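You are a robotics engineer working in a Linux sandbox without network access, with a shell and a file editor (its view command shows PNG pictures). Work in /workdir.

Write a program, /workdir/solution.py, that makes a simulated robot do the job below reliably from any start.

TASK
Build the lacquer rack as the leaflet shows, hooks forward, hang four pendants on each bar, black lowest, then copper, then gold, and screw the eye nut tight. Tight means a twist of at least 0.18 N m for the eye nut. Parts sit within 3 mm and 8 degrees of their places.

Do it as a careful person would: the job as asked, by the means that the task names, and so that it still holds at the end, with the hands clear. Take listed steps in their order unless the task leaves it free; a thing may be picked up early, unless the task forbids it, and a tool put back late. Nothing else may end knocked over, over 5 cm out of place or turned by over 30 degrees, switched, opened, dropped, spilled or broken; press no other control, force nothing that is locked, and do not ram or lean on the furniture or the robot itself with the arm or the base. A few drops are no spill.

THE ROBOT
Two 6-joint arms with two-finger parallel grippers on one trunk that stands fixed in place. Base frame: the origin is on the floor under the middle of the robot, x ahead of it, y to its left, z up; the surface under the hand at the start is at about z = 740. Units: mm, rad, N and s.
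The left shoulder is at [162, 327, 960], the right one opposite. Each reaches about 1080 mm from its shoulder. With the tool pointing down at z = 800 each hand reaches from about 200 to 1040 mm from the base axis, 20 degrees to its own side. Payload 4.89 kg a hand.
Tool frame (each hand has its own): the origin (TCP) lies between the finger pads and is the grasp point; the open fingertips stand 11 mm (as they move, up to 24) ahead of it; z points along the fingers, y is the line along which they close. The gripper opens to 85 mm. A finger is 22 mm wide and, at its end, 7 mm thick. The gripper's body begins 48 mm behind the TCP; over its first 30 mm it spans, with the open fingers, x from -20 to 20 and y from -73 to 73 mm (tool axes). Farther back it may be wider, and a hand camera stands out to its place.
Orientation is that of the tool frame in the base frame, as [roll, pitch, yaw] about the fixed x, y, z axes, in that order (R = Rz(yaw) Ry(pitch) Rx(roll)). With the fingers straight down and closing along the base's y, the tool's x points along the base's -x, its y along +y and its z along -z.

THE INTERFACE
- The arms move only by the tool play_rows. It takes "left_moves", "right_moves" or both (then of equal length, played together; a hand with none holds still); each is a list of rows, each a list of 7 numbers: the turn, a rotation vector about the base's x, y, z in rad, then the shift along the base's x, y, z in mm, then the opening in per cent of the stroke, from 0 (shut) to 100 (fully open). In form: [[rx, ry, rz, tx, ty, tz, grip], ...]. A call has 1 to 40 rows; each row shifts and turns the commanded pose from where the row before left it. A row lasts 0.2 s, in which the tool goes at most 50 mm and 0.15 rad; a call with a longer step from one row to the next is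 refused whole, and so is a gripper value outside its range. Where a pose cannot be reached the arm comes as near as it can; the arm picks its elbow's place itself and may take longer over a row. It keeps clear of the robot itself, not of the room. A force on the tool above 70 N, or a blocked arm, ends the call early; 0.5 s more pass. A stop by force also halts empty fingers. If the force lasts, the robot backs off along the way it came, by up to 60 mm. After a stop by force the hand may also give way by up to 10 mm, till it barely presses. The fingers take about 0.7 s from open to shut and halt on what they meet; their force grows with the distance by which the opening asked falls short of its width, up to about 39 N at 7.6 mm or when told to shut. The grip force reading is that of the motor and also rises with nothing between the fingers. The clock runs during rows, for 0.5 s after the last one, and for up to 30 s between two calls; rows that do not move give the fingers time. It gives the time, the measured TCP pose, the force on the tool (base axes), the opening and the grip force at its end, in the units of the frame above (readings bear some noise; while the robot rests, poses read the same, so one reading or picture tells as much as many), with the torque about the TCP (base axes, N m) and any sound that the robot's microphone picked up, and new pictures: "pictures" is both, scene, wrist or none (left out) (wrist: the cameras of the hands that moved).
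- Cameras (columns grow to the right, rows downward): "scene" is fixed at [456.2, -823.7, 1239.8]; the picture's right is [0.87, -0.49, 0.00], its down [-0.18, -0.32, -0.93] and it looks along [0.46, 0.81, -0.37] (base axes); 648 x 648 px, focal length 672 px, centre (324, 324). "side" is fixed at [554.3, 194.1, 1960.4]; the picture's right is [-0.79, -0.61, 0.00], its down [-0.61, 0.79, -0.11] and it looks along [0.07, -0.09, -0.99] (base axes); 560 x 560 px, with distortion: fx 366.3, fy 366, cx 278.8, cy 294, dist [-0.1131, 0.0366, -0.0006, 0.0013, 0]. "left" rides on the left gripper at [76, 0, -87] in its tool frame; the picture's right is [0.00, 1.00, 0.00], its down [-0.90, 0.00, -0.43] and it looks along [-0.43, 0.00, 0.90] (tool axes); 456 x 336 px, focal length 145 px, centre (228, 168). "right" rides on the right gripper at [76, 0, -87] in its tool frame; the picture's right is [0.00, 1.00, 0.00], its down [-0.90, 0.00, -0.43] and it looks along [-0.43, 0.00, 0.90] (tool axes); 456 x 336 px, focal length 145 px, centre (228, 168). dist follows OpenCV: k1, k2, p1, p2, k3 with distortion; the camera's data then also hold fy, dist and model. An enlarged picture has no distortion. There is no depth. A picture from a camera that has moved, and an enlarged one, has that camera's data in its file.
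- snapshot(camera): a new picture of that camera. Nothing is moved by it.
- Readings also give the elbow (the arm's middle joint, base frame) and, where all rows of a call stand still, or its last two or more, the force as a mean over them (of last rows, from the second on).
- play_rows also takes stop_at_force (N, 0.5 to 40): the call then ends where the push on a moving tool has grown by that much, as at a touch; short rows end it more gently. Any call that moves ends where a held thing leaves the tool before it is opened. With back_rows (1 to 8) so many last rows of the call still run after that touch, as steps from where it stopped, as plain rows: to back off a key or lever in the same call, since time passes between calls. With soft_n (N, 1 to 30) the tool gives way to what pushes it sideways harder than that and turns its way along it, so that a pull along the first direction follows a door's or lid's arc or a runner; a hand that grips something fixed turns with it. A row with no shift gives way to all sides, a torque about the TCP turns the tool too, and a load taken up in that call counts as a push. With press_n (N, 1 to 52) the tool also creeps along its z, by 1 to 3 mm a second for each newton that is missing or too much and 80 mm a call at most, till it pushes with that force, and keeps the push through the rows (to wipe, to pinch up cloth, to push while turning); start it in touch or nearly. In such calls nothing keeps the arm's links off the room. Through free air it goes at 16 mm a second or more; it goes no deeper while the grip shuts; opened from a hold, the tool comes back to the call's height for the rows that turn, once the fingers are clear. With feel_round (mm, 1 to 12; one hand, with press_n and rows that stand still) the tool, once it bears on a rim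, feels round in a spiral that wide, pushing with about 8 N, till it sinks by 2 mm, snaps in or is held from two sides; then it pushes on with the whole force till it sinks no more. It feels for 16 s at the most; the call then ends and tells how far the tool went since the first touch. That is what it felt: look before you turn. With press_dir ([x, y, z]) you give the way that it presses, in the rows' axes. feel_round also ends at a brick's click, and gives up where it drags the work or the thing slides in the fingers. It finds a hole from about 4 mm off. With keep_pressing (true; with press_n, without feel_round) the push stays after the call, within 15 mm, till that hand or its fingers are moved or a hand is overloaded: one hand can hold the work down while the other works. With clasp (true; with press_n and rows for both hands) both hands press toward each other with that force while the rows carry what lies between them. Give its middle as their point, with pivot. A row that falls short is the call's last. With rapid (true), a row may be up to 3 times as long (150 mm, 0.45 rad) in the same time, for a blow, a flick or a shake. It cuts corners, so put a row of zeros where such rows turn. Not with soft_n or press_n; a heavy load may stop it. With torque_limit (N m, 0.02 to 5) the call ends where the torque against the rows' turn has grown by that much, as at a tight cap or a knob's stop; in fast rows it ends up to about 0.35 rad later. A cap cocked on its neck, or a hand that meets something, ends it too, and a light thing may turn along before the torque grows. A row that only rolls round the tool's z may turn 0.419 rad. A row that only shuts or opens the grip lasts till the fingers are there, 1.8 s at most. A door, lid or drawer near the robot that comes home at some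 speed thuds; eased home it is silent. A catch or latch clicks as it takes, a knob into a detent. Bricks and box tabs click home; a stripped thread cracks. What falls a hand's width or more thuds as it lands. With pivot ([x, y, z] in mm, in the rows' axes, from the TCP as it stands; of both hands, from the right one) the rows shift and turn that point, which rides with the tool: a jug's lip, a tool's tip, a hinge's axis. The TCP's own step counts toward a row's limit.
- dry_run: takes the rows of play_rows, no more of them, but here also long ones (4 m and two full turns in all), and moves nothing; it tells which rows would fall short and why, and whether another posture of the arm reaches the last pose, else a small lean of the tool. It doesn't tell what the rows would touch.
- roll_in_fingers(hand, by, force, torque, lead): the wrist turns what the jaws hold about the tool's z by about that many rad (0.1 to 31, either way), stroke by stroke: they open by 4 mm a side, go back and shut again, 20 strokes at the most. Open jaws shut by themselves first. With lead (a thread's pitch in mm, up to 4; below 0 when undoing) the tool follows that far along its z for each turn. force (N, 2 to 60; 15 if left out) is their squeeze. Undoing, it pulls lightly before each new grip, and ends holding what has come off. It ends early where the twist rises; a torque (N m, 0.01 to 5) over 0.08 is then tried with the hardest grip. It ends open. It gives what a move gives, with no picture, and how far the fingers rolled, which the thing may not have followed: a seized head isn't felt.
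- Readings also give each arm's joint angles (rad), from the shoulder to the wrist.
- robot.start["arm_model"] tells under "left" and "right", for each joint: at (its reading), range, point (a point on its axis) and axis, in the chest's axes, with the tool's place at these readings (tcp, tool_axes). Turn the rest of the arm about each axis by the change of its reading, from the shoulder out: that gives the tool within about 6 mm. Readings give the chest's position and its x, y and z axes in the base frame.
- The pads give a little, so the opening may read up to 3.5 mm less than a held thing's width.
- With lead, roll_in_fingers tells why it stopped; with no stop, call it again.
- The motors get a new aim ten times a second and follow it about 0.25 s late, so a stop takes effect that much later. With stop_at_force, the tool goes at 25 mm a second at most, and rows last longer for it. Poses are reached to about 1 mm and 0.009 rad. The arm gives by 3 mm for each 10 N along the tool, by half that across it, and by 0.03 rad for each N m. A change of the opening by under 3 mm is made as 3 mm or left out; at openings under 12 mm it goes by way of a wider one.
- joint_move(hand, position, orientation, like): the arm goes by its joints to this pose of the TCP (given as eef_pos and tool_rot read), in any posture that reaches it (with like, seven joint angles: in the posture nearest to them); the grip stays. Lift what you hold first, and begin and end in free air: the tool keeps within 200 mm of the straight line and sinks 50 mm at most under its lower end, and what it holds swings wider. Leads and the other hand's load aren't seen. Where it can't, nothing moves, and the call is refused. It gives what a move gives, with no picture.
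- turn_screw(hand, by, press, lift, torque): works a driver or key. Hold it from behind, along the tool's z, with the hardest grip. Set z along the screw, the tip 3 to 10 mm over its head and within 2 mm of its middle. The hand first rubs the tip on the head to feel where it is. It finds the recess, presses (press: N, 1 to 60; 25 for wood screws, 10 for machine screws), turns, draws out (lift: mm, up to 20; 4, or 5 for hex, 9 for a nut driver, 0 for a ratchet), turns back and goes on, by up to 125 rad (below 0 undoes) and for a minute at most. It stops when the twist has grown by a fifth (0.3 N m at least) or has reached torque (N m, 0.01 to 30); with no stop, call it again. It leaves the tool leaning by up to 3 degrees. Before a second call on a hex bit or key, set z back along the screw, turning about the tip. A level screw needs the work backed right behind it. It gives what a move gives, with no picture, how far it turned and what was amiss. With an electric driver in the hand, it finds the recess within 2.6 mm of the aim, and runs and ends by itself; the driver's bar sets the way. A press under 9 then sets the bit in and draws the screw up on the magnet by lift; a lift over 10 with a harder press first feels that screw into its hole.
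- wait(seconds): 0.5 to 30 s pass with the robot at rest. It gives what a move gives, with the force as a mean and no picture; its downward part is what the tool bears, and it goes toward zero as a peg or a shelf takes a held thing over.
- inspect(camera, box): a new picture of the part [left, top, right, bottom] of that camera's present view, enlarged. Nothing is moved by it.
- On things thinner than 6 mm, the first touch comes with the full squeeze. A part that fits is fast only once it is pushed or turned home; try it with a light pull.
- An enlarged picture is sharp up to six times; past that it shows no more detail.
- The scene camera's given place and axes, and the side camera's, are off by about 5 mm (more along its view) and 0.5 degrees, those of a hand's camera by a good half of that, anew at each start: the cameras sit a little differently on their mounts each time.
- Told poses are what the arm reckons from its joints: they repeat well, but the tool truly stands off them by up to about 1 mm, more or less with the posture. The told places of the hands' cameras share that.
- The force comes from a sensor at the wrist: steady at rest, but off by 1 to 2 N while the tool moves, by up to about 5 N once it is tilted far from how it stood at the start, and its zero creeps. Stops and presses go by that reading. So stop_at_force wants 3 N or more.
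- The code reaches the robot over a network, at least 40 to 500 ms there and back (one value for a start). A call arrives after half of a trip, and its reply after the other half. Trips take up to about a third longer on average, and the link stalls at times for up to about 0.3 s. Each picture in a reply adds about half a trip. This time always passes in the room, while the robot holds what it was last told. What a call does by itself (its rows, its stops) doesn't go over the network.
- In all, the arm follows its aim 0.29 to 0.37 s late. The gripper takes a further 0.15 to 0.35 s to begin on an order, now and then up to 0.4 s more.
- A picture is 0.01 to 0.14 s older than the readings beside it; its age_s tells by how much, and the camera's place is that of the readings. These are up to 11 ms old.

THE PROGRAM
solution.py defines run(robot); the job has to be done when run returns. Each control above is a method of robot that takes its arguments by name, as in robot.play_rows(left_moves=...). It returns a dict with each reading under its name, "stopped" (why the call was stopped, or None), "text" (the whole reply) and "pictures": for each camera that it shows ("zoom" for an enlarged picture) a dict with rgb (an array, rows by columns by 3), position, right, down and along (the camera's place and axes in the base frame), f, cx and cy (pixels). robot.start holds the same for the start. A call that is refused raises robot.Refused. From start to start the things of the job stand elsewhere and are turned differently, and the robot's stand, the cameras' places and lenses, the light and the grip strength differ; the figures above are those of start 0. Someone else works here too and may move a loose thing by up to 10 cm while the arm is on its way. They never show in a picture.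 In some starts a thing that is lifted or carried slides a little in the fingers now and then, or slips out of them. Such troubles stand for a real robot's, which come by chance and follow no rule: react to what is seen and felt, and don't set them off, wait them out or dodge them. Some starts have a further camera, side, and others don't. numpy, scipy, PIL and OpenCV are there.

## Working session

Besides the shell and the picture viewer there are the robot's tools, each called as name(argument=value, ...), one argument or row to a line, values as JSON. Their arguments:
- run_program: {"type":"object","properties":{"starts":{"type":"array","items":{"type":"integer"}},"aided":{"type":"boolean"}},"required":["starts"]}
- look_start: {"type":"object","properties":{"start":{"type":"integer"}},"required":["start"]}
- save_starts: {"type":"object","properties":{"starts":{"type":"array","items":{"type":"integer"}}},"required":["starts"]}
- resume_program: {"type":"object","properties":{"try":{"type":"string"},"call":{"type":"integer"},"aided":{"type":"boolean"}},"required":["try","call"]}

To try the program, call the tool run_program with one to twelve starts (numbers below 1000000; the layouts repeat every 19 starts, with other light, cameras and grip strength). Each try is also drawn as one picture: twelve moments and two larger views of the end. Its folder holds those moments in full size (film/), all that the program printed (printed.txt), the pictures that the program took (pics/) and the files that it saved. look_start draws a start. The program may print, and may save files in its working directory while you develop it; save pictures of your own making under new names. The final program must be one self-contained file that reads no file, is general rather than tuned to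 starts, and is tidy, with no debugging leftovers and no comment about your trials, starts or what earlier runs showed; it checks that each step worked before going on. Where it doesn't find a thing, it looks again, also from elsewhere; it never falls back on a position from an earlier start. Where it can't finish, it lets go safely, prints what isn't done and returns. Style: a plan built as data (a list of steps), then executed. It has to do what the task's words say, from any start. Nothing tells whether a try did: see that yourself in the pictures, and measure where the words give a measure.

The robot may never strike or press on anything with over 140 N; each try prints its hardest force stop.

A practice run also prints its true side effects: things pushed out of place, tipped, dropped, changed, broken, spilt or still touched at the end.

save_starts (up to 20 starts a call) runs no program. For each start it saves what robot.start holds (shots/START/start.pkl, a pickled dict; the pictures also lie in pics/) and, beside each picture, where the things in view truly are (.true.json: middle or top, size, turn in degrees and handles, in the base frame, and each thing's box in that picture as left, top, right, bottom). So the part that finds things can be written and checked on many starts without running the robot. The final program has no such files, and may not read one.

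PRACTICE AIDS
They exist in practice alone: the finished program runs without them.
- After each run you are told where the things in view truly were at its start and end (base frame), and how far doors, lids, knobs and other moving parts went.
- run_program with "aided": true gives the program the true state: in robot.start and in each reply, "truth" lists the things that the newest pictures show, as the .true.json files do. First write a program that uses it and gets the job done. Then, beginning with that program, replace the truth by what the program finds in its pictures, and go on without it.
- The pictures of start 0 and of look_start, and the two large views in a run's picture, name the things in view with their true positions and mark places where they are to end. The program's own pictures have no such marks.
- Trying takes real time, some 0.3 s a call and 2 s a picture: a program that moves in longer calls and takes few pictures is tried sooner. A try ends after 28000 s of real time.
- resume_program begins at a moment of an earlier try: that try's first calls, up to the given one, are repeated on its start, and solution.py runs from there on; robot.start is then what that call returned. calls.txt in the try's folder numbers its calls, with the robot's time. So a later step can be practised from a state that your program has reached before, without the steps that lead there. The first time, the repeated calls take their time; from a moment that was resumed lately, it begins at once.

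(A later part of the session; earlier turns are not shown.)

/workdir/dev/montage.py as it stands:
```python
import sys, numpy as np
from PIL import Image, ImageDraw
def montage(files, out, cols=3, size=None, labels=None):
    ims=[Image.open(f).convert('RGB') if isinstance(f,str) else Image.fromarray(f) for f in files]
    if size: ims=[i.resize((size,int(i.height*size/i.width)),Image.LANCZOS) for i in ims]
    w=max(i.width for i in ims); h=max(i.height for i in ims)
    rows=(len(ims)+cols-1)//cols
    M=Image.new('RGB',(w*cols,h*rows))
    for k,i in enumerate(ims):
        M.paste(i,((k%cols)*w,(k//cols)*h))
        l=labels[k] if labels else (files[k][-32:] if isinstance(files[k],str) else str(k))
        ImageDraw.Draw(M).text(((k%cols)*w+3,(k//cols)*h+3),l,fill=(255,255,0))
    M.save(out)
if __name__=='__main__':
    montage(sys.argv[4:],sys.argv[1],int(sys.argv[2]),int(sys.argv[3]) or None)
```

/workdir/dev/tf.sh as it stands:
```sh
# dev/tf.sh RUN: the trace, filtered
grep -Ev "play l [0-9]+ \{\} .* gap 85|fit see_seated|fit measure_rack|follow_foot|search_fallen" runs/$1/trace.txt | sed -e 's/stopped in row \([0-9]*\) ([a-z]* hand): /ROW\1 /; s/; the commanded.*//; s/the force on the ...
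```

```bash
cd /workdir; bash dev/tf.sh 024_start1 | cut -c1-200 | sed -n 1,120p
```

```text
[25 32s] read ('foot(827,-76) bar(645,-157) bar(915,-149) bar(985,-119) sleeve(1002,-386) sleeve(684,169) sleeve(663,65) nut(1109,-382)', [])
[25 32s] PICK bar (645,-157,740) right w22 lean0>0 s12 -> (590,-450,740) up (0.00,0.00,1.00)
[27 56s]   fit see_resting bar m0.96 e0.88 n234 d (-0.5,-0.9,0.0) (0.0,0.0,-0.2) at (644.3,-157.6,740.0) 171.1
[28 60s] p r 8 {'stop_': 10} (644.1,-157.1,767.4) F (0.2,-0.5,-0.2) gap 36.9 
[29 61s] p r 1 {} (644.0,-157.0,767.3) F (-0.3,-0.6,-0.4) gap 22.1 
[31 66s] p r 2 {'stop_': 10} (590.5,-449.2,767.5) F (0.4,-0.2,1.5) gap 22.1 
[33 69s] p r 1 {} (590.6,-449.2,767.5) F (0.0,-0.6,-0.1) gap 35.6 
[35 70s]   fit see_resting bar m0.97 e0.90 n233 d (0.3,0.3,0.0) (0.0,0.0,-0.2) at (590.3,-449.7,740.0) 171.0
[35 70s] PICK foot (827,-76,740) right w8 lean40>93 s19 -> (570,-120,740) up (0.00,0.00,1.00)
[37 77s]   fit see_resting foot m0.88 e0.90 n202 d (-0.4,1.4,0.0) (0.0,0.0,-0.2) at (826.7,-74.5,740.0) -176.7
[38 81s] p r 8 {'stop_': 10} (827.2,-84.3,821.2) F (0.4,0.3,-2.3) gap 35.6 
[39 83s] p r 1 {} (827.2,-84.3,821.2) F (0.7,0.5,-2.1) gap 8.1 
[41 93s] p r 2 {'stop_': 20} (572.0,-129.6,822.0) F (0.8,0.5,-21.1) gap 8.1 
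[42 94s] p r 1 {} (571.9,-129.6,821.2) F (1.0,0.7,-2.3) gap 35.9 
[50 105s] PICK bar (985,-119,740) right w5 lean35>-0 s7 -> (860,210,740) up (0.00,0.00,1.00)
[53 113s]   fit see_resting bar m0.95 e0.58 n242 d (0.9,-0.6,0.0) (0.0,0.0,-0.1) at (986.3,-120.0,740.0) 179.8
[54 118s] p r 8 {'stop_': 10} (953.9,-82.8,769.5) F (0.5,-0.8,1.7) gap 20.8 
[55 119s] p r 1 {} (953.9,-82.8,769.3) F (0.5,-1.0,1.5) gap 4.7 
[57 126s] p r 2 {'stop_': 10} (823.3,177.4,769.1) F (0.2,-0.3,1.8) gap 4.7 
[59 129s] p r 1 {} (823.3,177.4,769.0) F (0.5,0.4,-1.5) gap 20.8 
[61 130s]   fit see_resting bar m0.93 e0.55 n242 d (1.8,-0.0,0.0) (0.0,0.0,-0.6) at (861.8,210.0,740.0) -90.7
[61 130s] PICK sleeve (1002,-386,740) right w26 lean20>0 s10 -> (830,-210,740) up (0.00,0.00,1.00)
[63 135s]   fit see_resting sleeve m0.97 e0.00 n220 d (0.7,-0.1,0.0) (0.0,0.0,0.0) at (1002.3,-385.7,740.0) 0.0
[64 139s] p r 8 {'stop_': 10} (996.0,-384.9,793.6) F (0.5,-0.9,1.6) gap 38.0 
[65 141s] p r 1 {} (996.0,-384.9,793.4) F (0.3,-1.0,1.9) gap 26.0 
[67 146s] p r 2 {'stop_': 10} (823.7,-210.2,793.4) F (0.8,-0.6,4.2) gap 26.0 
[69 149s] p r 1 {} (823.6,-210.2,792.7) F (0.6,-1.0,1.5) gap 38.0 
[71 150s]   fit see_resting sleeve m0.95 e0.00 n220 d (-0.2,-0.1,0.0) (0.0,0.0,0.0) at (829.8,-210.1,740.0) 0.0
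[71 150s] PICK nut (1109,-382,757) right w1 lean40>-0 s85 -> (989,-382,757) up (-0.95,-0.00,-0.32)
[73 154s]   fit see_resting nut m0.79 e0.00 n343 d (0.2,0.2,0.0) (-0.2,-0.1,-0.1) at (1109.4,-381.8,756.5) 11.9
[74 158s] p r 9 {'stop_': 5} (1073.3,-388.2,777.5) F (-0.2,-0.7,3.1) gap 0.0 ROW9 touch
[75 164s] p r 24 {'press': [0, 0, -1]} (953.9,-387.9,765.3) F (3.3,-0.5,5.8) gap 0.0 
[76 166s] EXAMINE nut(981,-384,754)up(-0.95,0.00,-0.32)
[82 174s] best_spin m0.00/0.02 n693 at (989.2,-382.0,756.6) up(-0.95,-0.00,-0.32)
[82 174s]   -> nut(1102,-383,754)up(-0.95,-0.00,-0.32)
[82 174s] PICK nut (1109,-382,757) right w1 lean40>-0 s85 -> (989,-382,757) up (-0.95,-0.00,-0.32)
[84 190s]   fit see_resting nut m0.79 e0.00 n341 d (0.0,-0.4,0.0) (-0.4,-0.1,0.3) at (1109.5,-382.0,756.6) 11.3
[85 194s] p r 9 {'stop_': 5} (1073.3,-389.0,778.1) F (0.0,-1.0,2.6) gap 0.0 ROW9 touch
[86 200s] p r 24 {'press': [0, 0, -1]} (953.8,-388.8,765.4) F (1.7,-0.8,6.5) gap 0.0 
[87 201s] EXAMINE nut(982,-383,754)up(-0.95,0.00,-0.32)
[93 209s] best_spin m0.00/0.02 n693 at (989.5,-381.6,756.6) up(0.47,-0.82,-0.32)
[93 209s]   -> nut(1101,-377,754)up(0.95,0.00,-0.32)
[93 209s] PICK nut (1108,-373,757) right w1 lean40>-0 s83 -> (973,-373,757) up (0.95,0.00,-0.32)
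[95 228s]   fit see_resting nut m0.69 e0.00 n347 d (2.1,-4.4,0.0) (-12.0,-6.0,-13.5) at (1110.1,-377.7,756.6) 160.9
[96 233s] p r 13 {'stop_': 5} (1074.1,-384.9,777.9) F (0.3,-1.4,3.6) gap 0.0 ROW13 touch
[97 239s] p r 27 {'press': [0, 0, -1]} (937.5,-379.8,765.3) F (3.4,-1.2,5.3) gap 0.0 
[98 241s] EXAMINE nut(966,-377,754)up(0.95,0.00,-0.32)
[104 251s] best_spin m0.00/0.02 n584 at (973.0,-373.3,756.6) up(-0.47,0.82,-0.32)
[104 251s]   -> nut(1102,-380,754)up(0.95,0.00,-0.32)
[104 251s] PICK nut (1110,-377,757) right w1 lean40>-0 s81 -> (990,-377,757) up (0.95,0.00,-0.32)
[106 266s]   fit see_resting nut m0.72 e0.00 n342 d (0.0,-0.7,0.0) (-12.8,-4.1,-5.4) at (1109.6,-377.8,756.6) 158.6
[107 271s] p r 9 {'stop_': 5} (1073.7,-385.5,777.7) F (0.3,-1.2,2.8) gap 0.0 ROW9 touch
[108 276s] p r 24 {'press': [0, 0, -1]} (955.2,-385.9,765.3) F (3.9,-0.9,6.8) gap 0.0 
[109 278s] EXAMINE nut(982,-380,754)up(0.95,0.00,-0.32)
[115 286s] best_spin m0.00/0.02 n696 at (989.5,-377.1,756.6) up(0.82,-0.47,-0.32)
[115 286s]   -> nut(1102,-380,754)up(0.95,0.00,-0.32)
[115 286s] PICK nut (1110,-378,757) right w1 lean40>-0 s81 -> (990,-378,757) up (0.95,0.00,-0.32)
[117 306s]   fit see_resting nut m0.73 e0.00 n354 d (-0.4,-0.3,0.0) (-13.1,-3.9,-4.1) at (1109.5,-377.9,756.6) 158.0
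[118 310s] p r 9 {'stop_': 5} (1073.7,-385.8,777.8) F (0.3,-1.3,3.1) gap 0.0 ROW9 touch
[119 316s] p r 24 {'press': [0, 0, -1]} (955.1,-385.9,765.4) F (4.1,-0.3,6.3) gap 0.0 
[120 318s] EXAMINE nut(982,-380,754)up(0.95,0.00,-0.32)
[126 326s] best_spin m0.00/0.02 n706 at (989.9,-377.7,756.6) up(-0.82,0.47,-0.32)
[126 326s]   -> nut(1101,-378,754)up(-0.95,-0.00,-0.32)
[126 326s] PICK nut (1108,-375,757) right w1 lean40>0 s81 -> (973,-375,757) up (-0.95,-0.00,-0.32)
[128 345s]   fit see_resting nut m0.71 e0.00 n345 d (2.0,-2.6,0.0) (-12.2,-5.3,-10.5) at (1110.0,-377.4,756.6) -19.8
[129 349s] p r 11 {'stop_': 5} (1073.6,-385.5,777.5) F (0.0,-0.6,3.7) gap 0.0 ROW11 touch
[130 355s] p r 27 {'press': [0, 0, -1]} (936.8,-382.8,765.3) F (3.3,-0.8,4.7) gap 0.0 
[131 357s] EXAMINE nut(966,-378,754)up(-0.95,0.00,-0.32)
[137 367s] best_spin m0.00/0.02 n600 at (972.9,-374.8,756.6) up(0.47,-0.82,-0.32)
[137 367s]   -> nut(1102,-379,754)up(-0.95,-0.00,-0.32)
[137 367s] PICK nut (1109,-377,757) right w1 lean40>0 s81 -> (989,-377,757) up (-0.95,-0.00,-0.32)
[139 382s]   fit see_resting nut m0.72 e0.00 n348 d (0.1,-0.8,0.0) (-12.7,-4.1,-5.5) at (1109.4,-377.6,756.6) -20.9
[140 386s] p r 9 {'stop_': 5} (1073.5,-385.4,777.9) F (0.2,-1.4,3.9) gap 0.0 ROW9 touch
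[141 392s] p r 24 {'press': [0, 0, -1]} (954.7,-385.9,765.3) F (3.9,-0.4,6.5) gap 0.0 
[142 394s] EXAMINE nut(982,-379,754)up(-0.95,0.00,-0.32)
[148 401s] best_spin m0.00/0.02 n701 at (989.4,-376.8,756.6) up(-0.82,0.47,-0.32)
[148 401s]   -> nut(1102,-380,754)up(-0.95,-0.00,-0.32)
[148 401s] PICK nut (1110,-378,757) right w1 lean40>-0 s82 -> (990,-378,757) up (-0.95,-0.00,-0.32)
[150 420s]   fit see_resting nut m0.73 e0.00 n347 d (-0.1,0.6,0.0) (-13.5,-3.8,-3.3) at (1109.8,-377.7,756.6) -22.8
[151 425s] p r 9 {'stop_': 5} (1074.2,-385.7,778.2) F (-0.3,-0.3,3.3) gap 0.0 ROW9 touch
[152 430s] p r 24 {'press': [0, 0, -1]} (955.0,-385.6,765.1) F (3.8,-0.4,4.8) gap 0.0 
[153 432s] EXAMINE nut(982,-380,754)up(-0.95,0.00,-0.32)
[159 440s] best_spin m0.00/0.02 n696 at (990.0,-378.3,756.6) up(0.82,-0.47,-0.32)
[159 440s]   -> nut(1101,-380,754)up(0.95,0.00,-0.32)
[159 440s] PICK nut (1109,-378,757) right w1 lean40>0 s82 -> (989,-378,757) up (0.95,0.00,-0.32)
[161 458s]   fit see_resting nut m0.74 e0.00 n346 d (0.6,0.6,0.0) (-13.5,-3.8,-3.0) at (1109.8,-377.6,756.6) 157.5
[162 463s] p r 9 {'stop_': 5} (1074.9,-385.9,778.5) F (0.4,-0.7,3.7) gap 0.0 ROW9 touch
[163 468s] p r 24 {'press': [0, 0, -1]} (955.6,-386.0,765.2) F (3.6,-0.6,6.0) gap 0.0 
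[164 470s] EXAMINE nut(981,-380,754)up(0.95,0.00,-0.32)
[170 478s] best_spin m0.00/0.02 n698 at (989.2,-378.2,756.6) up(-0.82,0.47,-0.32)
[170 478s]   -> nut(1101,-378,754)up(-0.95,-0.00,-0.32)
[170 478s] PICK nut (1108,-375,757) right w1 lean40>0 s81 -> (973,-375,757) up (-0.95,-0.00,-0.32)
[172 498s]   fit see_resting nut m0.71 e0.00 n347 d (2.0,-2.9,0.0) (-12.5,-5.4,-10.4) at (1110.5,-377.7,756.6) -20.2
[173 502s] p r 10 {'stop_': 5} (1074.5,-385.0,778.3) F (0.2,-0.3,4.0) gap 0.0 ROW10 touch
[174 509s] p r 27 {'press': [0, 0, -1]} (937.9,-382.5,765.1) F (3.1,-1.5,5.5) gap 0.0 
[175 511s] EXAMINE nut(966,-378,754)up(-0.95,0.00,-0.32)
[181 520s] best_spin m0.00/0.02 n592 at (973.5,-374.8,756.6) up(-0.47,0.82,-0.32)
[181 520s]   -> nut(1102,-380,754)up(0.95,0.00,-0.32)
[181 520s] PICK sleeve (663,65,740) left w26 lean40>0 s16 -> (572,-121,756) up (0.00,0.00,1.00)
[184 546s]   fit see_resting sleeve m0.96 e0.00 n220 d (-0.6,-0.1,0.0) (0.0,0.0,0.0) at (662.6,65.4,740.0) 0.0
[185 550s] p l 8 {'stop_': 10} (653.5,65.1,786.5) F (-1.9,-0.2,-0.8) gap 42.4 
[186 552s] p l 1 {} (653.5,65.1,786.6) F (-1.8,-0.4,-0.3) gap 26.0 
[188 557s]   fit see_held sleeve m0.78 e0.00 n136 d (0.1,-1.2,-0.1) (-0.1,-0.0,0.0) at (571.7,-121.9,985.0) -87.0
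[188 557s]   fit see_held sleeve m0.77 e0.00 n136 d (0.0,-0.7,0.4) (-1.5,-0.1,0.0) at (571.7,-121.4,985.5) -87.0
[189 557s]   fit see_post post m0.55 e0.00 n119 d (0.3,0.0,-0.2) (0.0,0.0,0.0) at (572.2,-121.3,739.8) -176.9
[191 569s] p l 22 {'stop_': 15} (571.3,-110.9,802.4) F (-0.8,-0.1,5.1) gap 26.0 
[192 571s] p l 1 {} (571.4,-110.9,802.4) F (-0.2,-0.3,-0.7) gap 42.1 
[194 572s] PICK bar (590,-450,740) right w22 lean40>-99 s12 -> (572,-121,810) up (0.00,0.00,1.00)
[197 581s]   fit see_resting bar m0.96 e0.74 n222 d (-0.2,-0.9,0.0) (0.0,0.0,0.0) at (590.0,-450.6,740.0) 171.1
[198 585s] p r 8 {'stop_': 10} (592.0,-439.5,768.4) F (-0.7,0.6,2.0) gap 37.7 
[199 586s] p r 1 {} (592.0,-439.5,768.4) F (-0.5,0.8,2.0) gap 22.1 
[201 591s]   fit see_held bar m0.83 e0.89 n145 d (-0.1,1.4,0.3) (0.6,0.0,0.0) at (595.8,-118.4,987.3) -177.0
[201 591s]   fit see_held bar m0.83 e0.89 n145 d (-0.1,1.4,0.3) (0.6,0.0,0.0) at (595.8,-118.4,987.3) -177.0
[202 591s]   fit see_post post m0.43 e0.00 n102 d (0.1,-0.0,-1.0) (0.0,0.0,0.0) at (571.9,-121.4,739.0) -176.9
[204 601s] p r 17 {'stop_': 15} (571.5,-110.5,838.1) F (-1.2,0.0,8.4) gap 22.1 
[205 603s] p r 1 {} (571.5,-110.6,838.1) F (-0.4,0.4,3.2) gap 37.7 
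[207 605s] PICK black pendant (704,85,770) left w50 lean15>-0 s2 -> (550,-85,800) up (0.00,0.00,1.00)
[210 614s]   fit see_resting pendant m0.80 e0.00 n150 d (-0.7,-0.6,0.1) (-0.6,1.3,-0.0) at (703.8,84.7,770.1) 180.0
[211 618s] p l 8 {'stop_': 10} (694.4,85.5,785.5) F (0.2,-0.6,-0.1) gap 60.1 
[212 620s] p l 1 {} (694.3,85.5,785.6) F (0.2,-0.3,0.0) gap 49.7 
```

```bash
cd /workdir; ls runs/024_start1 runs/024_start1/pics | head -80; cat dev/ov.py; cat dev/x/trace.py
```

```text
runs/024_start1:
calls.txt
film
film.png
identify104.pkl
identify115.pkl
identify126.pkl
identify137.pkl
identify148.pkl
identify159.pkl
identify170.pkl
identify181.pkl
identify276.pkl
identify282.pkl
identify300.pkl
identify82.pkl
identify93.pkl
pics
printed.txt
rec.pkl
solution.py
suspects275.pkl
trace.txt

runs/024_start1/pics:
000_left.json
000_left.png
000_right.json
000_right.png
000_scene.json
000_scene.png
000_side.json
000_side.png
002_zoom.json
002_zoom.png
003_zoom.json
003_zoom.png
004_zoom.json
004_zoom.png
005_zoom.json
005_zoom.png
008_zoom.json
008_zoom.png
009_zoom.json
009_zoom.png
011_zoom.json
011_zoom.png
012_zoom.json
012_zoom.png
015_zoom.json
015_zoom.png
016_zoom.json
016_zoom.png
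018_zoom.json
018_zoom.png
019_zoom.json
019_zoom.png
022_zoom.json
022_zoom.png
023_zoom.json
023_zoom.png
025_zoom.json
025_zoom.png
026_zoom.json
026_zoom.png
033_zoom.json
033_zoom.png
043_zoom.json
043_zoom.png
046_zoom.json
046_zoom.png
057_zoom.json
057_zoom.png
058_zoom.json
058_zoom.png
062_zoom.json
062_zoom.png
063_zoom.json
063_zoom.png
067_zoom.json
"""ov(run, call, [(kind, pose)...]) -> picture of a look with outlines"""
exec(open('/workdir/dev/common.py').read())
@functools.lru_cache(None)
def runinfo(run):
    P=recs.pics(run); M={}; Q={}
    for p in P:
        if p['cam'] in HANDS and p['zoom'] and abs(p['f']-290)<8 and p['state'][p['cam']+'_finger_gap']>80 and Q.get(p['cam'],0)<.75:
            m,q=calibrate_mount(p)
            if q>Q.get(p['cam'],0): M[p['cam']],Q[p['cam']]=m,q
    V={}
    for p in P:
        if p['cam'] in HANDS and p['zoom']:
            h=p['cam']; T=tpose(p['state'],h); v=View(p,T@M[h],T,p['state'][h+'_finger_gap']); v.name=h; v.raw=p['rgb']; v.truth=p['state'].get('truth'); V[p['call']]=v
    S=[v for c,v in V.items() if c<25 and 225<v.focal<240]
    for h in HANDS:
        b=bench_colour([v for v in S if v.name==h])
        for v in V.values():
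            if v.name==h: v.bench=b
    return V
def callview(run,n):
    """n as in trace.txt (refused calls aren't counted there)"""
    return runinfo(run)[n]
def lying_nut(x,y,yaw): return Pose((x,y,756.5),turn(Z,yaw+180)@turn(Y,108.6))
def show(ims,cols,size=None,names=None): montage(ims,'/workdir/dev/v/m1.png',cols,size,names)
def grey(m): return np.repeat((m*255).astype('u1')[...,None],3,2)
def dumped(run,name,n):
    """the world and arguments as they were at identify/suspects call n"""
    T,L,b,d,c,e,a=pickle.load(open(f'/workdir/runs/{run}/{name}{n}.pkl','rb')); w=World()
    U=lambda m: np.unpackbits(m)[:BENCH[...,0].size].reshape(BENCH.shape[:2])>0
    mk=lambda t: Thing(t[0],t[1],Pose(*t[2]),t[3] and Pose(*t[3]),t[4])
    w.things,w.lost,w.bench,w.decoys,w.clutter,w.elbow_room=list(map(mk,T)),list(map(mk,L)),U(b),{k:U(m) for k,m in d.items()},c.astype(float),e.astype(float)
    return w,[mk(x) if isinstance(x,tuple) else x for x in a]
def last_views(run,n,k):
    V=runinfo(run); return [V[c] for c in sorted(V) if c<=n][-k:]
def tell(t): return f"{t.name} {t.middle.round(1)} up{t.pose.R[2].round(2)}"


# ---- dev harness: logs fits and moves to trace.txt
_T = open('trace.txt', 'w'); _S = dict(job=None, troubles=0, quiet=False)
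def _log(*a):
    j = _S['job']; arm = j.arms['left']
    print(f"[{arm.robot.n} {arm.readings['time']:.0f}s]", *a, file=_T, flush=True)
def _f(v, d=1): return '(' + ','.join(f'{x:.{d}f}' for x in v) + ')'
_init = Job.__init__
def _new_init(self, robot): _init(self, robot); _S['job'] = self
Job.__init__ = _new_init
_fit = fit
def fit(shape, colour, pose, views, free, others=(), **kw):
    r = _fit(shape, colour, pose, views, free, others, **kw)
    if not _S['quiet']:
        import sys
        kind = [k for k, s in SHAPES.items() if s is shape]; d = pose.step_to(r.pose)
        who = sys._getframe(1).f_code.co_name; who = sys._getframe(2).f_code.co_name if who == 'refit' else who
        _log('  fit', who, kind[0] if kind else '?', f'm{r.match:.2f} e{r.extra:.2f} n{r.count}', 'd', _f(d[:3]), _f(np.degrees(d[3:])), 'at', _f(r.pose.p), f'{heading(r.pose.R[:, 0]):.1f}')
    return r
def _hush(owner, name, tell):
    old = getattr(owner, name) if owner else globals()[name]
    def new(*a, **k):
        was, _S['quiet'] = _S['quiet'], True
        try: r = old(*a, **k)
        finally: _S['quiet'] = was
        if not was: _log(name, tell(r, *a))
        return r
    setattr(owner, name, new) if owner else globals().update({name: new})
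def _tell(t): return f"{t.name[:6]}{_f(t.middle, 0)}up{_f(t.pose.R[2], 2)}"
def _fitted(r): return f"m{r.match:.2f}/{r.worst:.2f} n{r.count} at {_f(r.pose.p)} up{_f(r.pose.R[2], 2)}"
_hush(World, 'read', lambda r, w, *a: (' '.join(t.name[:6] + _f(t.pose.p[:2], 0) for t in w.things if t.kind not in ('pendant', 'stand')), w.lacking()))
_hush(World, 'review', lambda r, w, *a: w.lacking())
_hush(World, 'follow_foot', lambda r, w, *a: _f(w.foot.pose.p))
_hush(World, 'suspects', lambda r, w, *a: ' '.join(map(_tell, r)))
_hush(None, 'search_fallen', lambda r, *a: ' | '.join(map(_fitted, r[:2])))
_hush(None, 'best_spin', lambda r, *a: _fitted(r))
def _dump(owner, name):
    old = getattr(owner, name)
    def new(w, views, *a):
        import pickle
        P = lambda p: p and (p.p, p.R); T = lambda t: (t.kind, t.colour, P(t.pose), P(t.seat), t.sure)
        pickle.dump((list(map(T, w.things)), list(map(T, w.lost)), np.packbits(w.bench), {c: np.packbits(d) for c, d in w.decoys.items()}, w.clutter.astype('f4'), w.elbow_room.astype('f4'),
                     [T(x) if isinstance(x, Thing) else x for x in a]), open(f"{name}{_S['job'].arms['left'].robot.n}.pkl", 'wb'))
        return old(w, views, *a)
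    setattr(owner, name, new)
_dump(World, 'identify'); _dump(World, 'suspects'); _dump(World, 'map_clutter') if 0 else None
_examine = Job.examine
def _new_examine(self, suspect):
    _log('EXAMINE', _tell(suspect)); r = _examine(self, suspect); _log('  ->', _tell(self.world.things[-1]) if r else 'nothing'); return r
Job.examine = _new_examine
_carry_out = carry_out
def carry_out(job, plan):
    import traceback
    def guard(action):
        def guarded(*a):
            try: return action(*a)
            except Trouble: raise
            except Replan: _log('REPLAN'); raise
            except Exception:
                _log('CRASH', traceback.format_exc()); Trouble('crash'); raise
        return guarded
    for step in plan: step.action = guard(step.action)
    return _carry_out(job, plan)
_pick = Job.approach
def _new_pick(self, move):
    t = move.thing; at = t.pose @ move.twin @ move.grip.pose
    _log('PICK', t.name, _f(t.pose.p, 0), move.hand, f'w{move.grip.width} lean{angle(at.R[:, 2], -Z):.0f}>{heading(at.R[:, 2]):.0f} s{move.score:.0f}', '->', _f(move.target.p, 0), 'up', _f(move.target.R[2], 2))
    return _pick(self, move)
Job.approach = _new_pick
_call = Arm.call
def _new_call(self, control, **kw):
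    stopped = _call(self, control, **kw); r = self.readings; h = self.hand
    rows = kw.get(h + '_moves', ())
    if stopped or len(kw) > 1 or len(rows) == 1:
        _log('  ', control[:4], h[0], len(rows), {k[:5]: v for k, v in kw.items() if 'moves' not in k and k != 'hand'}, _f(r[h + '_eef_pos']), 'F', _f(r[h + '_contact_force']), 'gap', self.gap, (stopped or '')[:90])
    return stopped
Arm.call = _new_call
class _Abort(BaseException): pass
def _new_trouble(self, *a):
    _log('TROUBLE', a[0][:150]); _S['troubles'] += 1
    if _S['troubles'] > MAX_TROUBLES: raise _Abort('too many troubles: ' + a[0])
Trouble.__init__ = _new_trouble
MAX_TROUBLES = 7
```

```bash
cd /workdir; cat dev/mock.py; cat dev/common.py; cat dev/x/fault.py
```

```text
"""offline planner test with perfect perception: python3 dev/mock.py LAYOUT..."""
exec(open('/workdir/dev/common.py').read())
class Fake:
    class Refused(Exception): pass
    def __init__(s,n):
        s.start=shot(n); s.s=dict(s.start,pictures={},stopped=None); s.P={h:tpose(s.s,h) for h in HANDS}; s.n=0; s.job=None
    def play_rows(s,**kw):
        s.n+=1; s.s['stopped']=None; n=0
        for h in HANDS:
            P=s.P[h]; rows=kw.get(h+'_moves',[])
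            assert len(rows)<=40
            for r in rows:
                assert np.linalg.norm(r[3:6])<=50 and np.linalg.norm(r[:3])<=.15,r
                P=P.nudged(np.r_[r[3:6],r[:3]])
                if arm_posture(h,P,.1) is None: print('   NO IK',h,P.p.round(),P.R[:,2].round(2))
            if rows:
                g=rows[-1][6]*.85; s.s[h+'_finger_gap']=g if g>0 else (s.move.grip.width or 22); n=len(rows)
            if 'feel_round' in kw and rows: P=P+-9*Z
            s.P[h]=P; s.s[h+'_eef_pos']=P.p.tolist(); s.s[h+'_tool_rot']=Rotation.from_matrix(P.R).as_euler('xyz').tolist()
        if kw.get('stop_at_force')==5: s.s['stopped']='touch'
        s.s['time']+=1.3+.2*n*(2 if 'stop_at_force' in kw else 1); return dict(s.s)
    def roll_in_fingers(s,hand,**kw):
        s.P[hand]=s.P[hand]+-5*Z; s.s[hand+'_eef_pos']=s.P[hand].p.tolist(); s.s['time']+=200; return dict(s.s,stopped='twist')
def survey(self):
    for p in LOOKOUTS[:1]: self.move_both({h:lookout(h,p) for h in HANDS})
    if self.world.things:
        pickle.dump([(t.kind,t.colour,t.pose.p,t.pose.R,t.seat and t.seat.p) for t in self.world.things],open(f'/tmp/stuck{S}.pkl','wb')); raise SystemExit('RESURVEY')
    self.surveys+=1
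    return []
def read(self,views):
    T,self.clutter,self.elbow_room,self.core=pickle.load(open(f'/workdir/dev/cache/W{S}.pkl','rb'))
    self.things=[Thing(k,c,Pose(p,R)) for k,c,p,R in T]
    self.read_once=True
    print(f' foot yaw {heading(self.foot.pose.R[:,0]):.0f} site {self.site.p[:2].round()}',end='')
Job.survey=survey; World.read=read
import os
Arm.look=lambda s,*a,**k: type('V',(),dict(camera=s.pose@s.mount))
fit=lambda shape,colour,pose,*a,**k: Fit(pose,1,1,100)
def examine(self,thing):
    t=R.move.target
    if R.move.grip.width==1: t=thing.pose
    thing.pose=flat(*t.p[:2],77) if t.R[2,2]>.9 and thing.kind=='nut' and R.move.origin.R[2,2]<.9 else t
    self.world.things.append(thing); return True
Job.examine=examine
best_spin=lambda views,kind,colour,pose,*a: Fit(pose,1,1,100)
_pick=Job.approach
def pick(self,move):
    R.move=move; t=move.thing; at=t.pose@move.twin@move.grip.pose; lv=([i for i,L in enumerate(GRIPS[t.kind]) if any(g is move.grip for g in L)]+['DRAG'])[0]
    if lv=='DRAG': move.origin=t.pose; print(' drag',end='')
    if VERB or ALL and t.kind!='pendant' and (lv or move.score<12): print(f"  {t.name} ({t.pose.p[0]:.0f},{t.pose.p[1]:.0f}) {move.hand[0]} L{lv} w{move.grip.width} lean{angle(at.R[:,2],-Z):.0f}>{heading(at.R[:,2]):.0f} s{move.score:.0f}"+('' if lv==0 else f" -> ({move.target.p[0]:.0f},{move.target.p[1]:.0f})"),end=';')
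    return _pick(self,move)
Job.approach=pick
_moved=Job.see_moved
def moved(self,move):
    t=move.target
    if move.thing.kind=='pendant' and any(g is move.grip for g in GRIPS['pendant'][2]):
        n=t.R[:,0]*np.sign(t.R[2,0]); move.target=Pose((*t.p[:2],TABLE+1.5),turn(np.cross(n,Z)+1e-9,angle(n,Z))@t.R)
    if move.grip.width==1 and move.thing.kind=='pendant' and t.p[2]>TABLE+12 and self.world.foot.shape.coloured[0].distance(self.world.foot.pose.inverse()@vec(*t.p[:2],748))>0: move.target=t+-16*Z
    return _moved(self,move)
Job.see_moved=moved
_route=Space.route
def route(self,start,goal,gap,load=None,*a):
    r=_route(self,start,goal,gap,load,*a)
    if r is None and a[0]>10: print(' (tight route)',end='')
    elif r is None:
        print('\n  NOROUTE',self.hand,gap,[ (chart(self.hand,p)[:3].round(),np.degrees(chart(self.hand,p)[3:]).round(),round(self.room(p,gap,load),1),why(self,p,gap)) for p in (start,goal)])
    return r
Space.route=route
_tr=Trouble.__init__
def tr(self,*a):
    w=JOB.world; pickle.dump([(t.kind,t.colour,t.pose.p,t.pose.R,t.seat and t.seat.p) for t in w.things],open(f'/tmp/stuck{S}.pkl','wb'))
    raise SystemExit('TROUBLE '+a[0]+f' rack {len(w.rack)}')
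Trouble.__init__=tr
_ji=Job.__init__
def ji(self,r):
    global JOB; JOB=self; _ji(self,r)
Job.__init__=ji
if '-d' in sys.argv:
    rng=np.random.default_rng(int(os.environ.get('SEED',0))); _fp=Job.fit_part; _done={}
    def fit_part(self,kind,colour,seat):
        if kind!='pendant' or any(t.seat is seat for t in self.world.things): return _fp(self,kind,colour,seat)
        w=self.world; t=[t for t in w.loose if (t.kind,t.colour)==(kind,colour)][0]; old=t.pose
        while True:
            up=rng.random()<.25; p=w.foot.pose.p+(rng.uniform(-130,260),rng.uniform(-330,330),0)
            t.pose=flat(*p[:2],rng.uniform(0,360))@(Pose(25*Z,turn(X,rng.uniform(0,360))) if up else RESTS['pendant'][0].pose)
            if w.foot.shape.coloured[0].distance(w.foot.pose.inverse()@(p+8*Z))<0: t.pose=t.pose+16.5*Z
            if w.free_round(p[None])[0]>40 and all(o.shape.distance(o.pose.inverse()@(t.pose@t.shape.skin),3)>0 for o in w.things if o is not t): break
        others=[o for o in w.loose if (o.kind,o.colour)==(kind,colour) and o is not t]; t0=time.time(); start=t.pose.p[:2].round()
        for o in others: o.colour='x'
        n=0; Trouble.__init__=_tr
        try:
            while not _fp(self,kind,colour,seat):
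                n+=1
                if n>5: raise Trouble('LOOP')
            print(f" {'U' if up else 'F'}{n}/{time.time()-t0:.0f}s",end='',flush=True)
        except Trouble as e:
            print(f"\n  FAIL {colour} y{seat.p[1]:.0f} {'U' if up else 'F'}{n} from {start} rel {(w.foot.pose.inverse()@t.pose.p).round()} now {t.pose.p.round()} up{t.pose.R[2].round(2)} {time.time()-t0:.0f}s: {e}",flush=True)
            pickle.dump([(t.kind,t.colour,t.pose.p,t.pose.R,t.seat and t.seat.p) for t in w.things],open(f'/tmp/stuck{S}.pkl','wb'))
            t.pose,t.seat=w.foot.pose@seat,seat; self.carrying=None
            for h in HANDS: R.P[h]=home(h); R.play_rows()
            for a in self.arms.values(): a.readings.update(R.s)
        Trouble.__init__=tr
        for o in others: o.colour=colour
        return True
    Job.fit_part=fit_part
VERB='-v' in sys.argv; ALL='-a' in sys.argv
for S in [int(a) for a in sys.argv[1:] if a[0]!='-']:
    t=time.time(); R=Fake(S); print(f'{S}:',end='')
    try: run(R)
    except SystemExit as e: print(e)
    print(f'   [{R.n} calls, sim {R.s["time"]:.0f} s, cpu {time.time()-t:.0f} s]',flush=True)
import sys,pickle,json,glob,time; sys.path.insert(0,'/workdir/dev')
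import recs
from montage import montage
exec(compile(recs.source(),'src','exec'))
np.set_printoptions(precision=2,suppress=True,linewidth=200)
def tpose(s,h): return Pose(s[h+'_eef_pos'],Rotation.from_euler('xyz',s[h+'_tool_rot']).as_matrix())
def told(p): return Pose(p['position'],np.array([p['right'],p['down'],p['along']]).T)
def truth(start):
    T={}
    for f in glob.glob(f'/workdir/shots/{start%19}/pics/*.true.json'):
        for t in json.load(open(f))['things']: T[(t['name'],tuple(t['centre']))]=t
    return list(T.values())
def tpart(t):
    n=t['name']; c=np.array(t['centre']); R=turn(Z,t['yaw']-90)
    if 'foot' in n: return 'foot',Pose(c-25*R[:,0]-119*Z,R)
    if 'bar' in n: return 'bar',Pose(c-11.5*R[:,0]-8*Z,R)
    if 'sleeve' in n: return 'sleeve',Pose(c-27*Z)
    return n.split()[0],Pose(c,R)
def shot(s): return pickle.load(open(f'/workdir/shots/{s}/start.pkl','rb'))
def survey_views(run,zoom=True):
    P=recs.pics(run); M={}
    for p in P:
        if p['cam'] in HANDS and 280<p['f']<300 and p['cam'] not in M: M[p['cam']]=calibrate_mount(p)[0]
    V=[]
    for p in P:
        if p['cam'] in HANDS and (200<p['f']<280 if zoom else p['f']<200):
            h=p['cam']; T=tpose(p['state'],h); v=View(p,T@M[h],T,p['state'][h+'_finger_gap']); v.name=h; v.raw=p['rgb']; V.append(v)
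    return V
def with_bench(V):
    for h in HANDS:
        b=bench_colour([v for v in V if v.name==h])
        for v in V:
            if v.name==h: v.bench=b
    return V
def draw(v,items,k=2,crop=None):
    im=cv2.resize(getattr(v,'raw',v.rgb.astype('u1')),None,fx=k,fy=k,interpolation=cv2.INTER_CUBIC); U=[]
    for shape,pose,*o in items:
        p,n,c=outline(shape,pose,v,*o); uv=(v.project(p)+.5)*k-.5; U.append(uv)
        for u,cc in zip(uv,c): im[int(round(u[1])),int(round(u[0]))]=(255,0,255) if cc else (0,255,255)
    if crop:
        U=np.vstack(U); m=((U.min(0)+U.max(0))/2 if len(U) else np.array([400,300])).astype(int); x=np.clip(m[0]-crop//2,0,im.shape[1]-crop); y=np.clip(m[1]-crop//2,0,im.shape[0]-crop); im=im[y:y+crop,x:x+crop]
    return im
def cached(s):
    V=[]
    for p,c,h,b,n in pickle.load(open(f'/workdir/dev/cache/V{s}.pkl','rb')):
        v=View(p,Pose(*c),Pose(*h),85,b); v.name=n; v.raw=p['rgb']; V.append(v)
    return V
def world(S,stuck=False):
    w=World(); T,w.clutter,w.elbow_room,w.core=pickle.load(open(f'/workdir/dev/cache/W{S}.pkl','rb'))
    w.things=[Thing(k,c,Pose(p,R)) for k,c,p,R in T]
    if stuck:
        T=pickle.load(open(f'/tmp/stuck{S}.pkl','rb')); w.things=[Thing(k,c,Pose(p,R),None if pl is None else Pose(pl)) for k,c,p,R,pl in T]
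    return w
def why(space,pose,gap):
    links=link_balls(space.hand,pose,0)
    if links is None: return 'IK'
    (balls,radii),hand=links,hand_shape(round(gap)); corners,fingers=pose@hand.corners,hand.corners[:,2]>-30
    trunk=np.vstack([corners,balls[14:]-radii[14:,None]*X])
    d=dict(tip=corners[fingers,2].min()-TABLE,body=corners[~fingers,2].min()-TABLE,armT=(balls[:,2]-radii).min()-TABLE-10,arm=(space.tall.query(balls,distance_upper_bound=120)[0]-radii).min()-8,trunk=np.maximum(trunk[:,0]-TRUNK_FRONT,np.abs(trunk[:,1])-TRUNK_SIDE).min(),hand=space.distance(hand,pose,15))
    return ' '.join(f'{k}={v:.1f}' for k,v in d.items() if v<15)
def plan_view(w,marks=(),k=.55):
    im=np.full((int(1000*k),int(1320*k),3),235,'u1'); px=lambda P:np.c_[(660-P[:,1])*k,(1200-P[:,0])*k].round().astype(np.int32)
    er=cv2.resize((w.elbow_room>0).astype('u1')[::-1,::-1],im.shape[1::-1],interpolation=0); im[er==0]=170
    C=w.clutter[np.argsort(w.clutter[:,2])]
    for u,z in zip(px(C),C[:,2]): cv2.circle(im,tuple(map(int,u)),2,(int(min(255,(z-740)*1.2)),80,int(max(0,200-(z-740)))),-1)
    col=dict(green=(0,150,0),white=(255,255,255),slate=(60,70,100),gold=(220,180,0),black=(0,0,0),copper=(200,90,30),brown=(120,80,40))
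    for t in w.things:
        for pc in t.shape.pieces: cv2.fillConvexPoly(im,cv2.convexHull(px(t.pose@pc.corners)),col[t.colour])
    for P,c in marks:
        for u in px(np.atleast_2d(P)): cv2.circle(im,tuple(map(int,u)),2,c,-1)
    return im


# ---- dev harness: opens the fingers in the middle of chosen carries. _FAULTS = {key: [(kind, nth, share)...]}
_carry, _go, _counts, _seen_moves = Job.carry, Arm.go, collections.Counter(), []
def _new_carry(self, move, pose):
    if move not in _seen_moves:
        _seen_moves.append(move); _counts[move.thing.kind] += 1
        key = int(round(sum(self.arms['left'].robot.start['left_eef_pos'][:2]) * 10))
        for kind, nth, share in _FAULTS.get(key, ()):
            if (kind, nth) == (move.thing.kind, _counts[kind]): _S['drop'] = share, move.grip.opening
    return _carry(self, move, pose)
def _new_go(self, poses, pace=1.0):
    if drop := _S.pop('drop', None):
        rows = self.rows(poses, pace); k = min(int(len(rows) * drop[0]), len(rows) - 1); self.opening = drop[1]
        rows = rows[:k] + [r[:6] + self.row()[6:] for r in (rows[k:] + [self.row()] * 4)[:4]]
        self.play(rows); _S['troubles'] -= 1
        raise Trouble('INJECTED drop')
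    return _go(self, poses, pace)
Job.carry, Arm.go = _new_carry, _new_go
_fit_part = Job.fit_part
def _new_fit_part(self, kind, colour, seat):
    key = int(round(sum(self.arms['left'].robot.start['left_eef_pos'][:2]) * 10))
    for k, a, b in _FAULTS.get(key, ()):
        if k == 'colour' and colour in (a, b) and kind == 'pendant': return _fit_part(self, kind, a if colour == b else b, seat)
    return _fit_part(self, kind, colour, seat)
Job.fit_part = _new_fit_part
```

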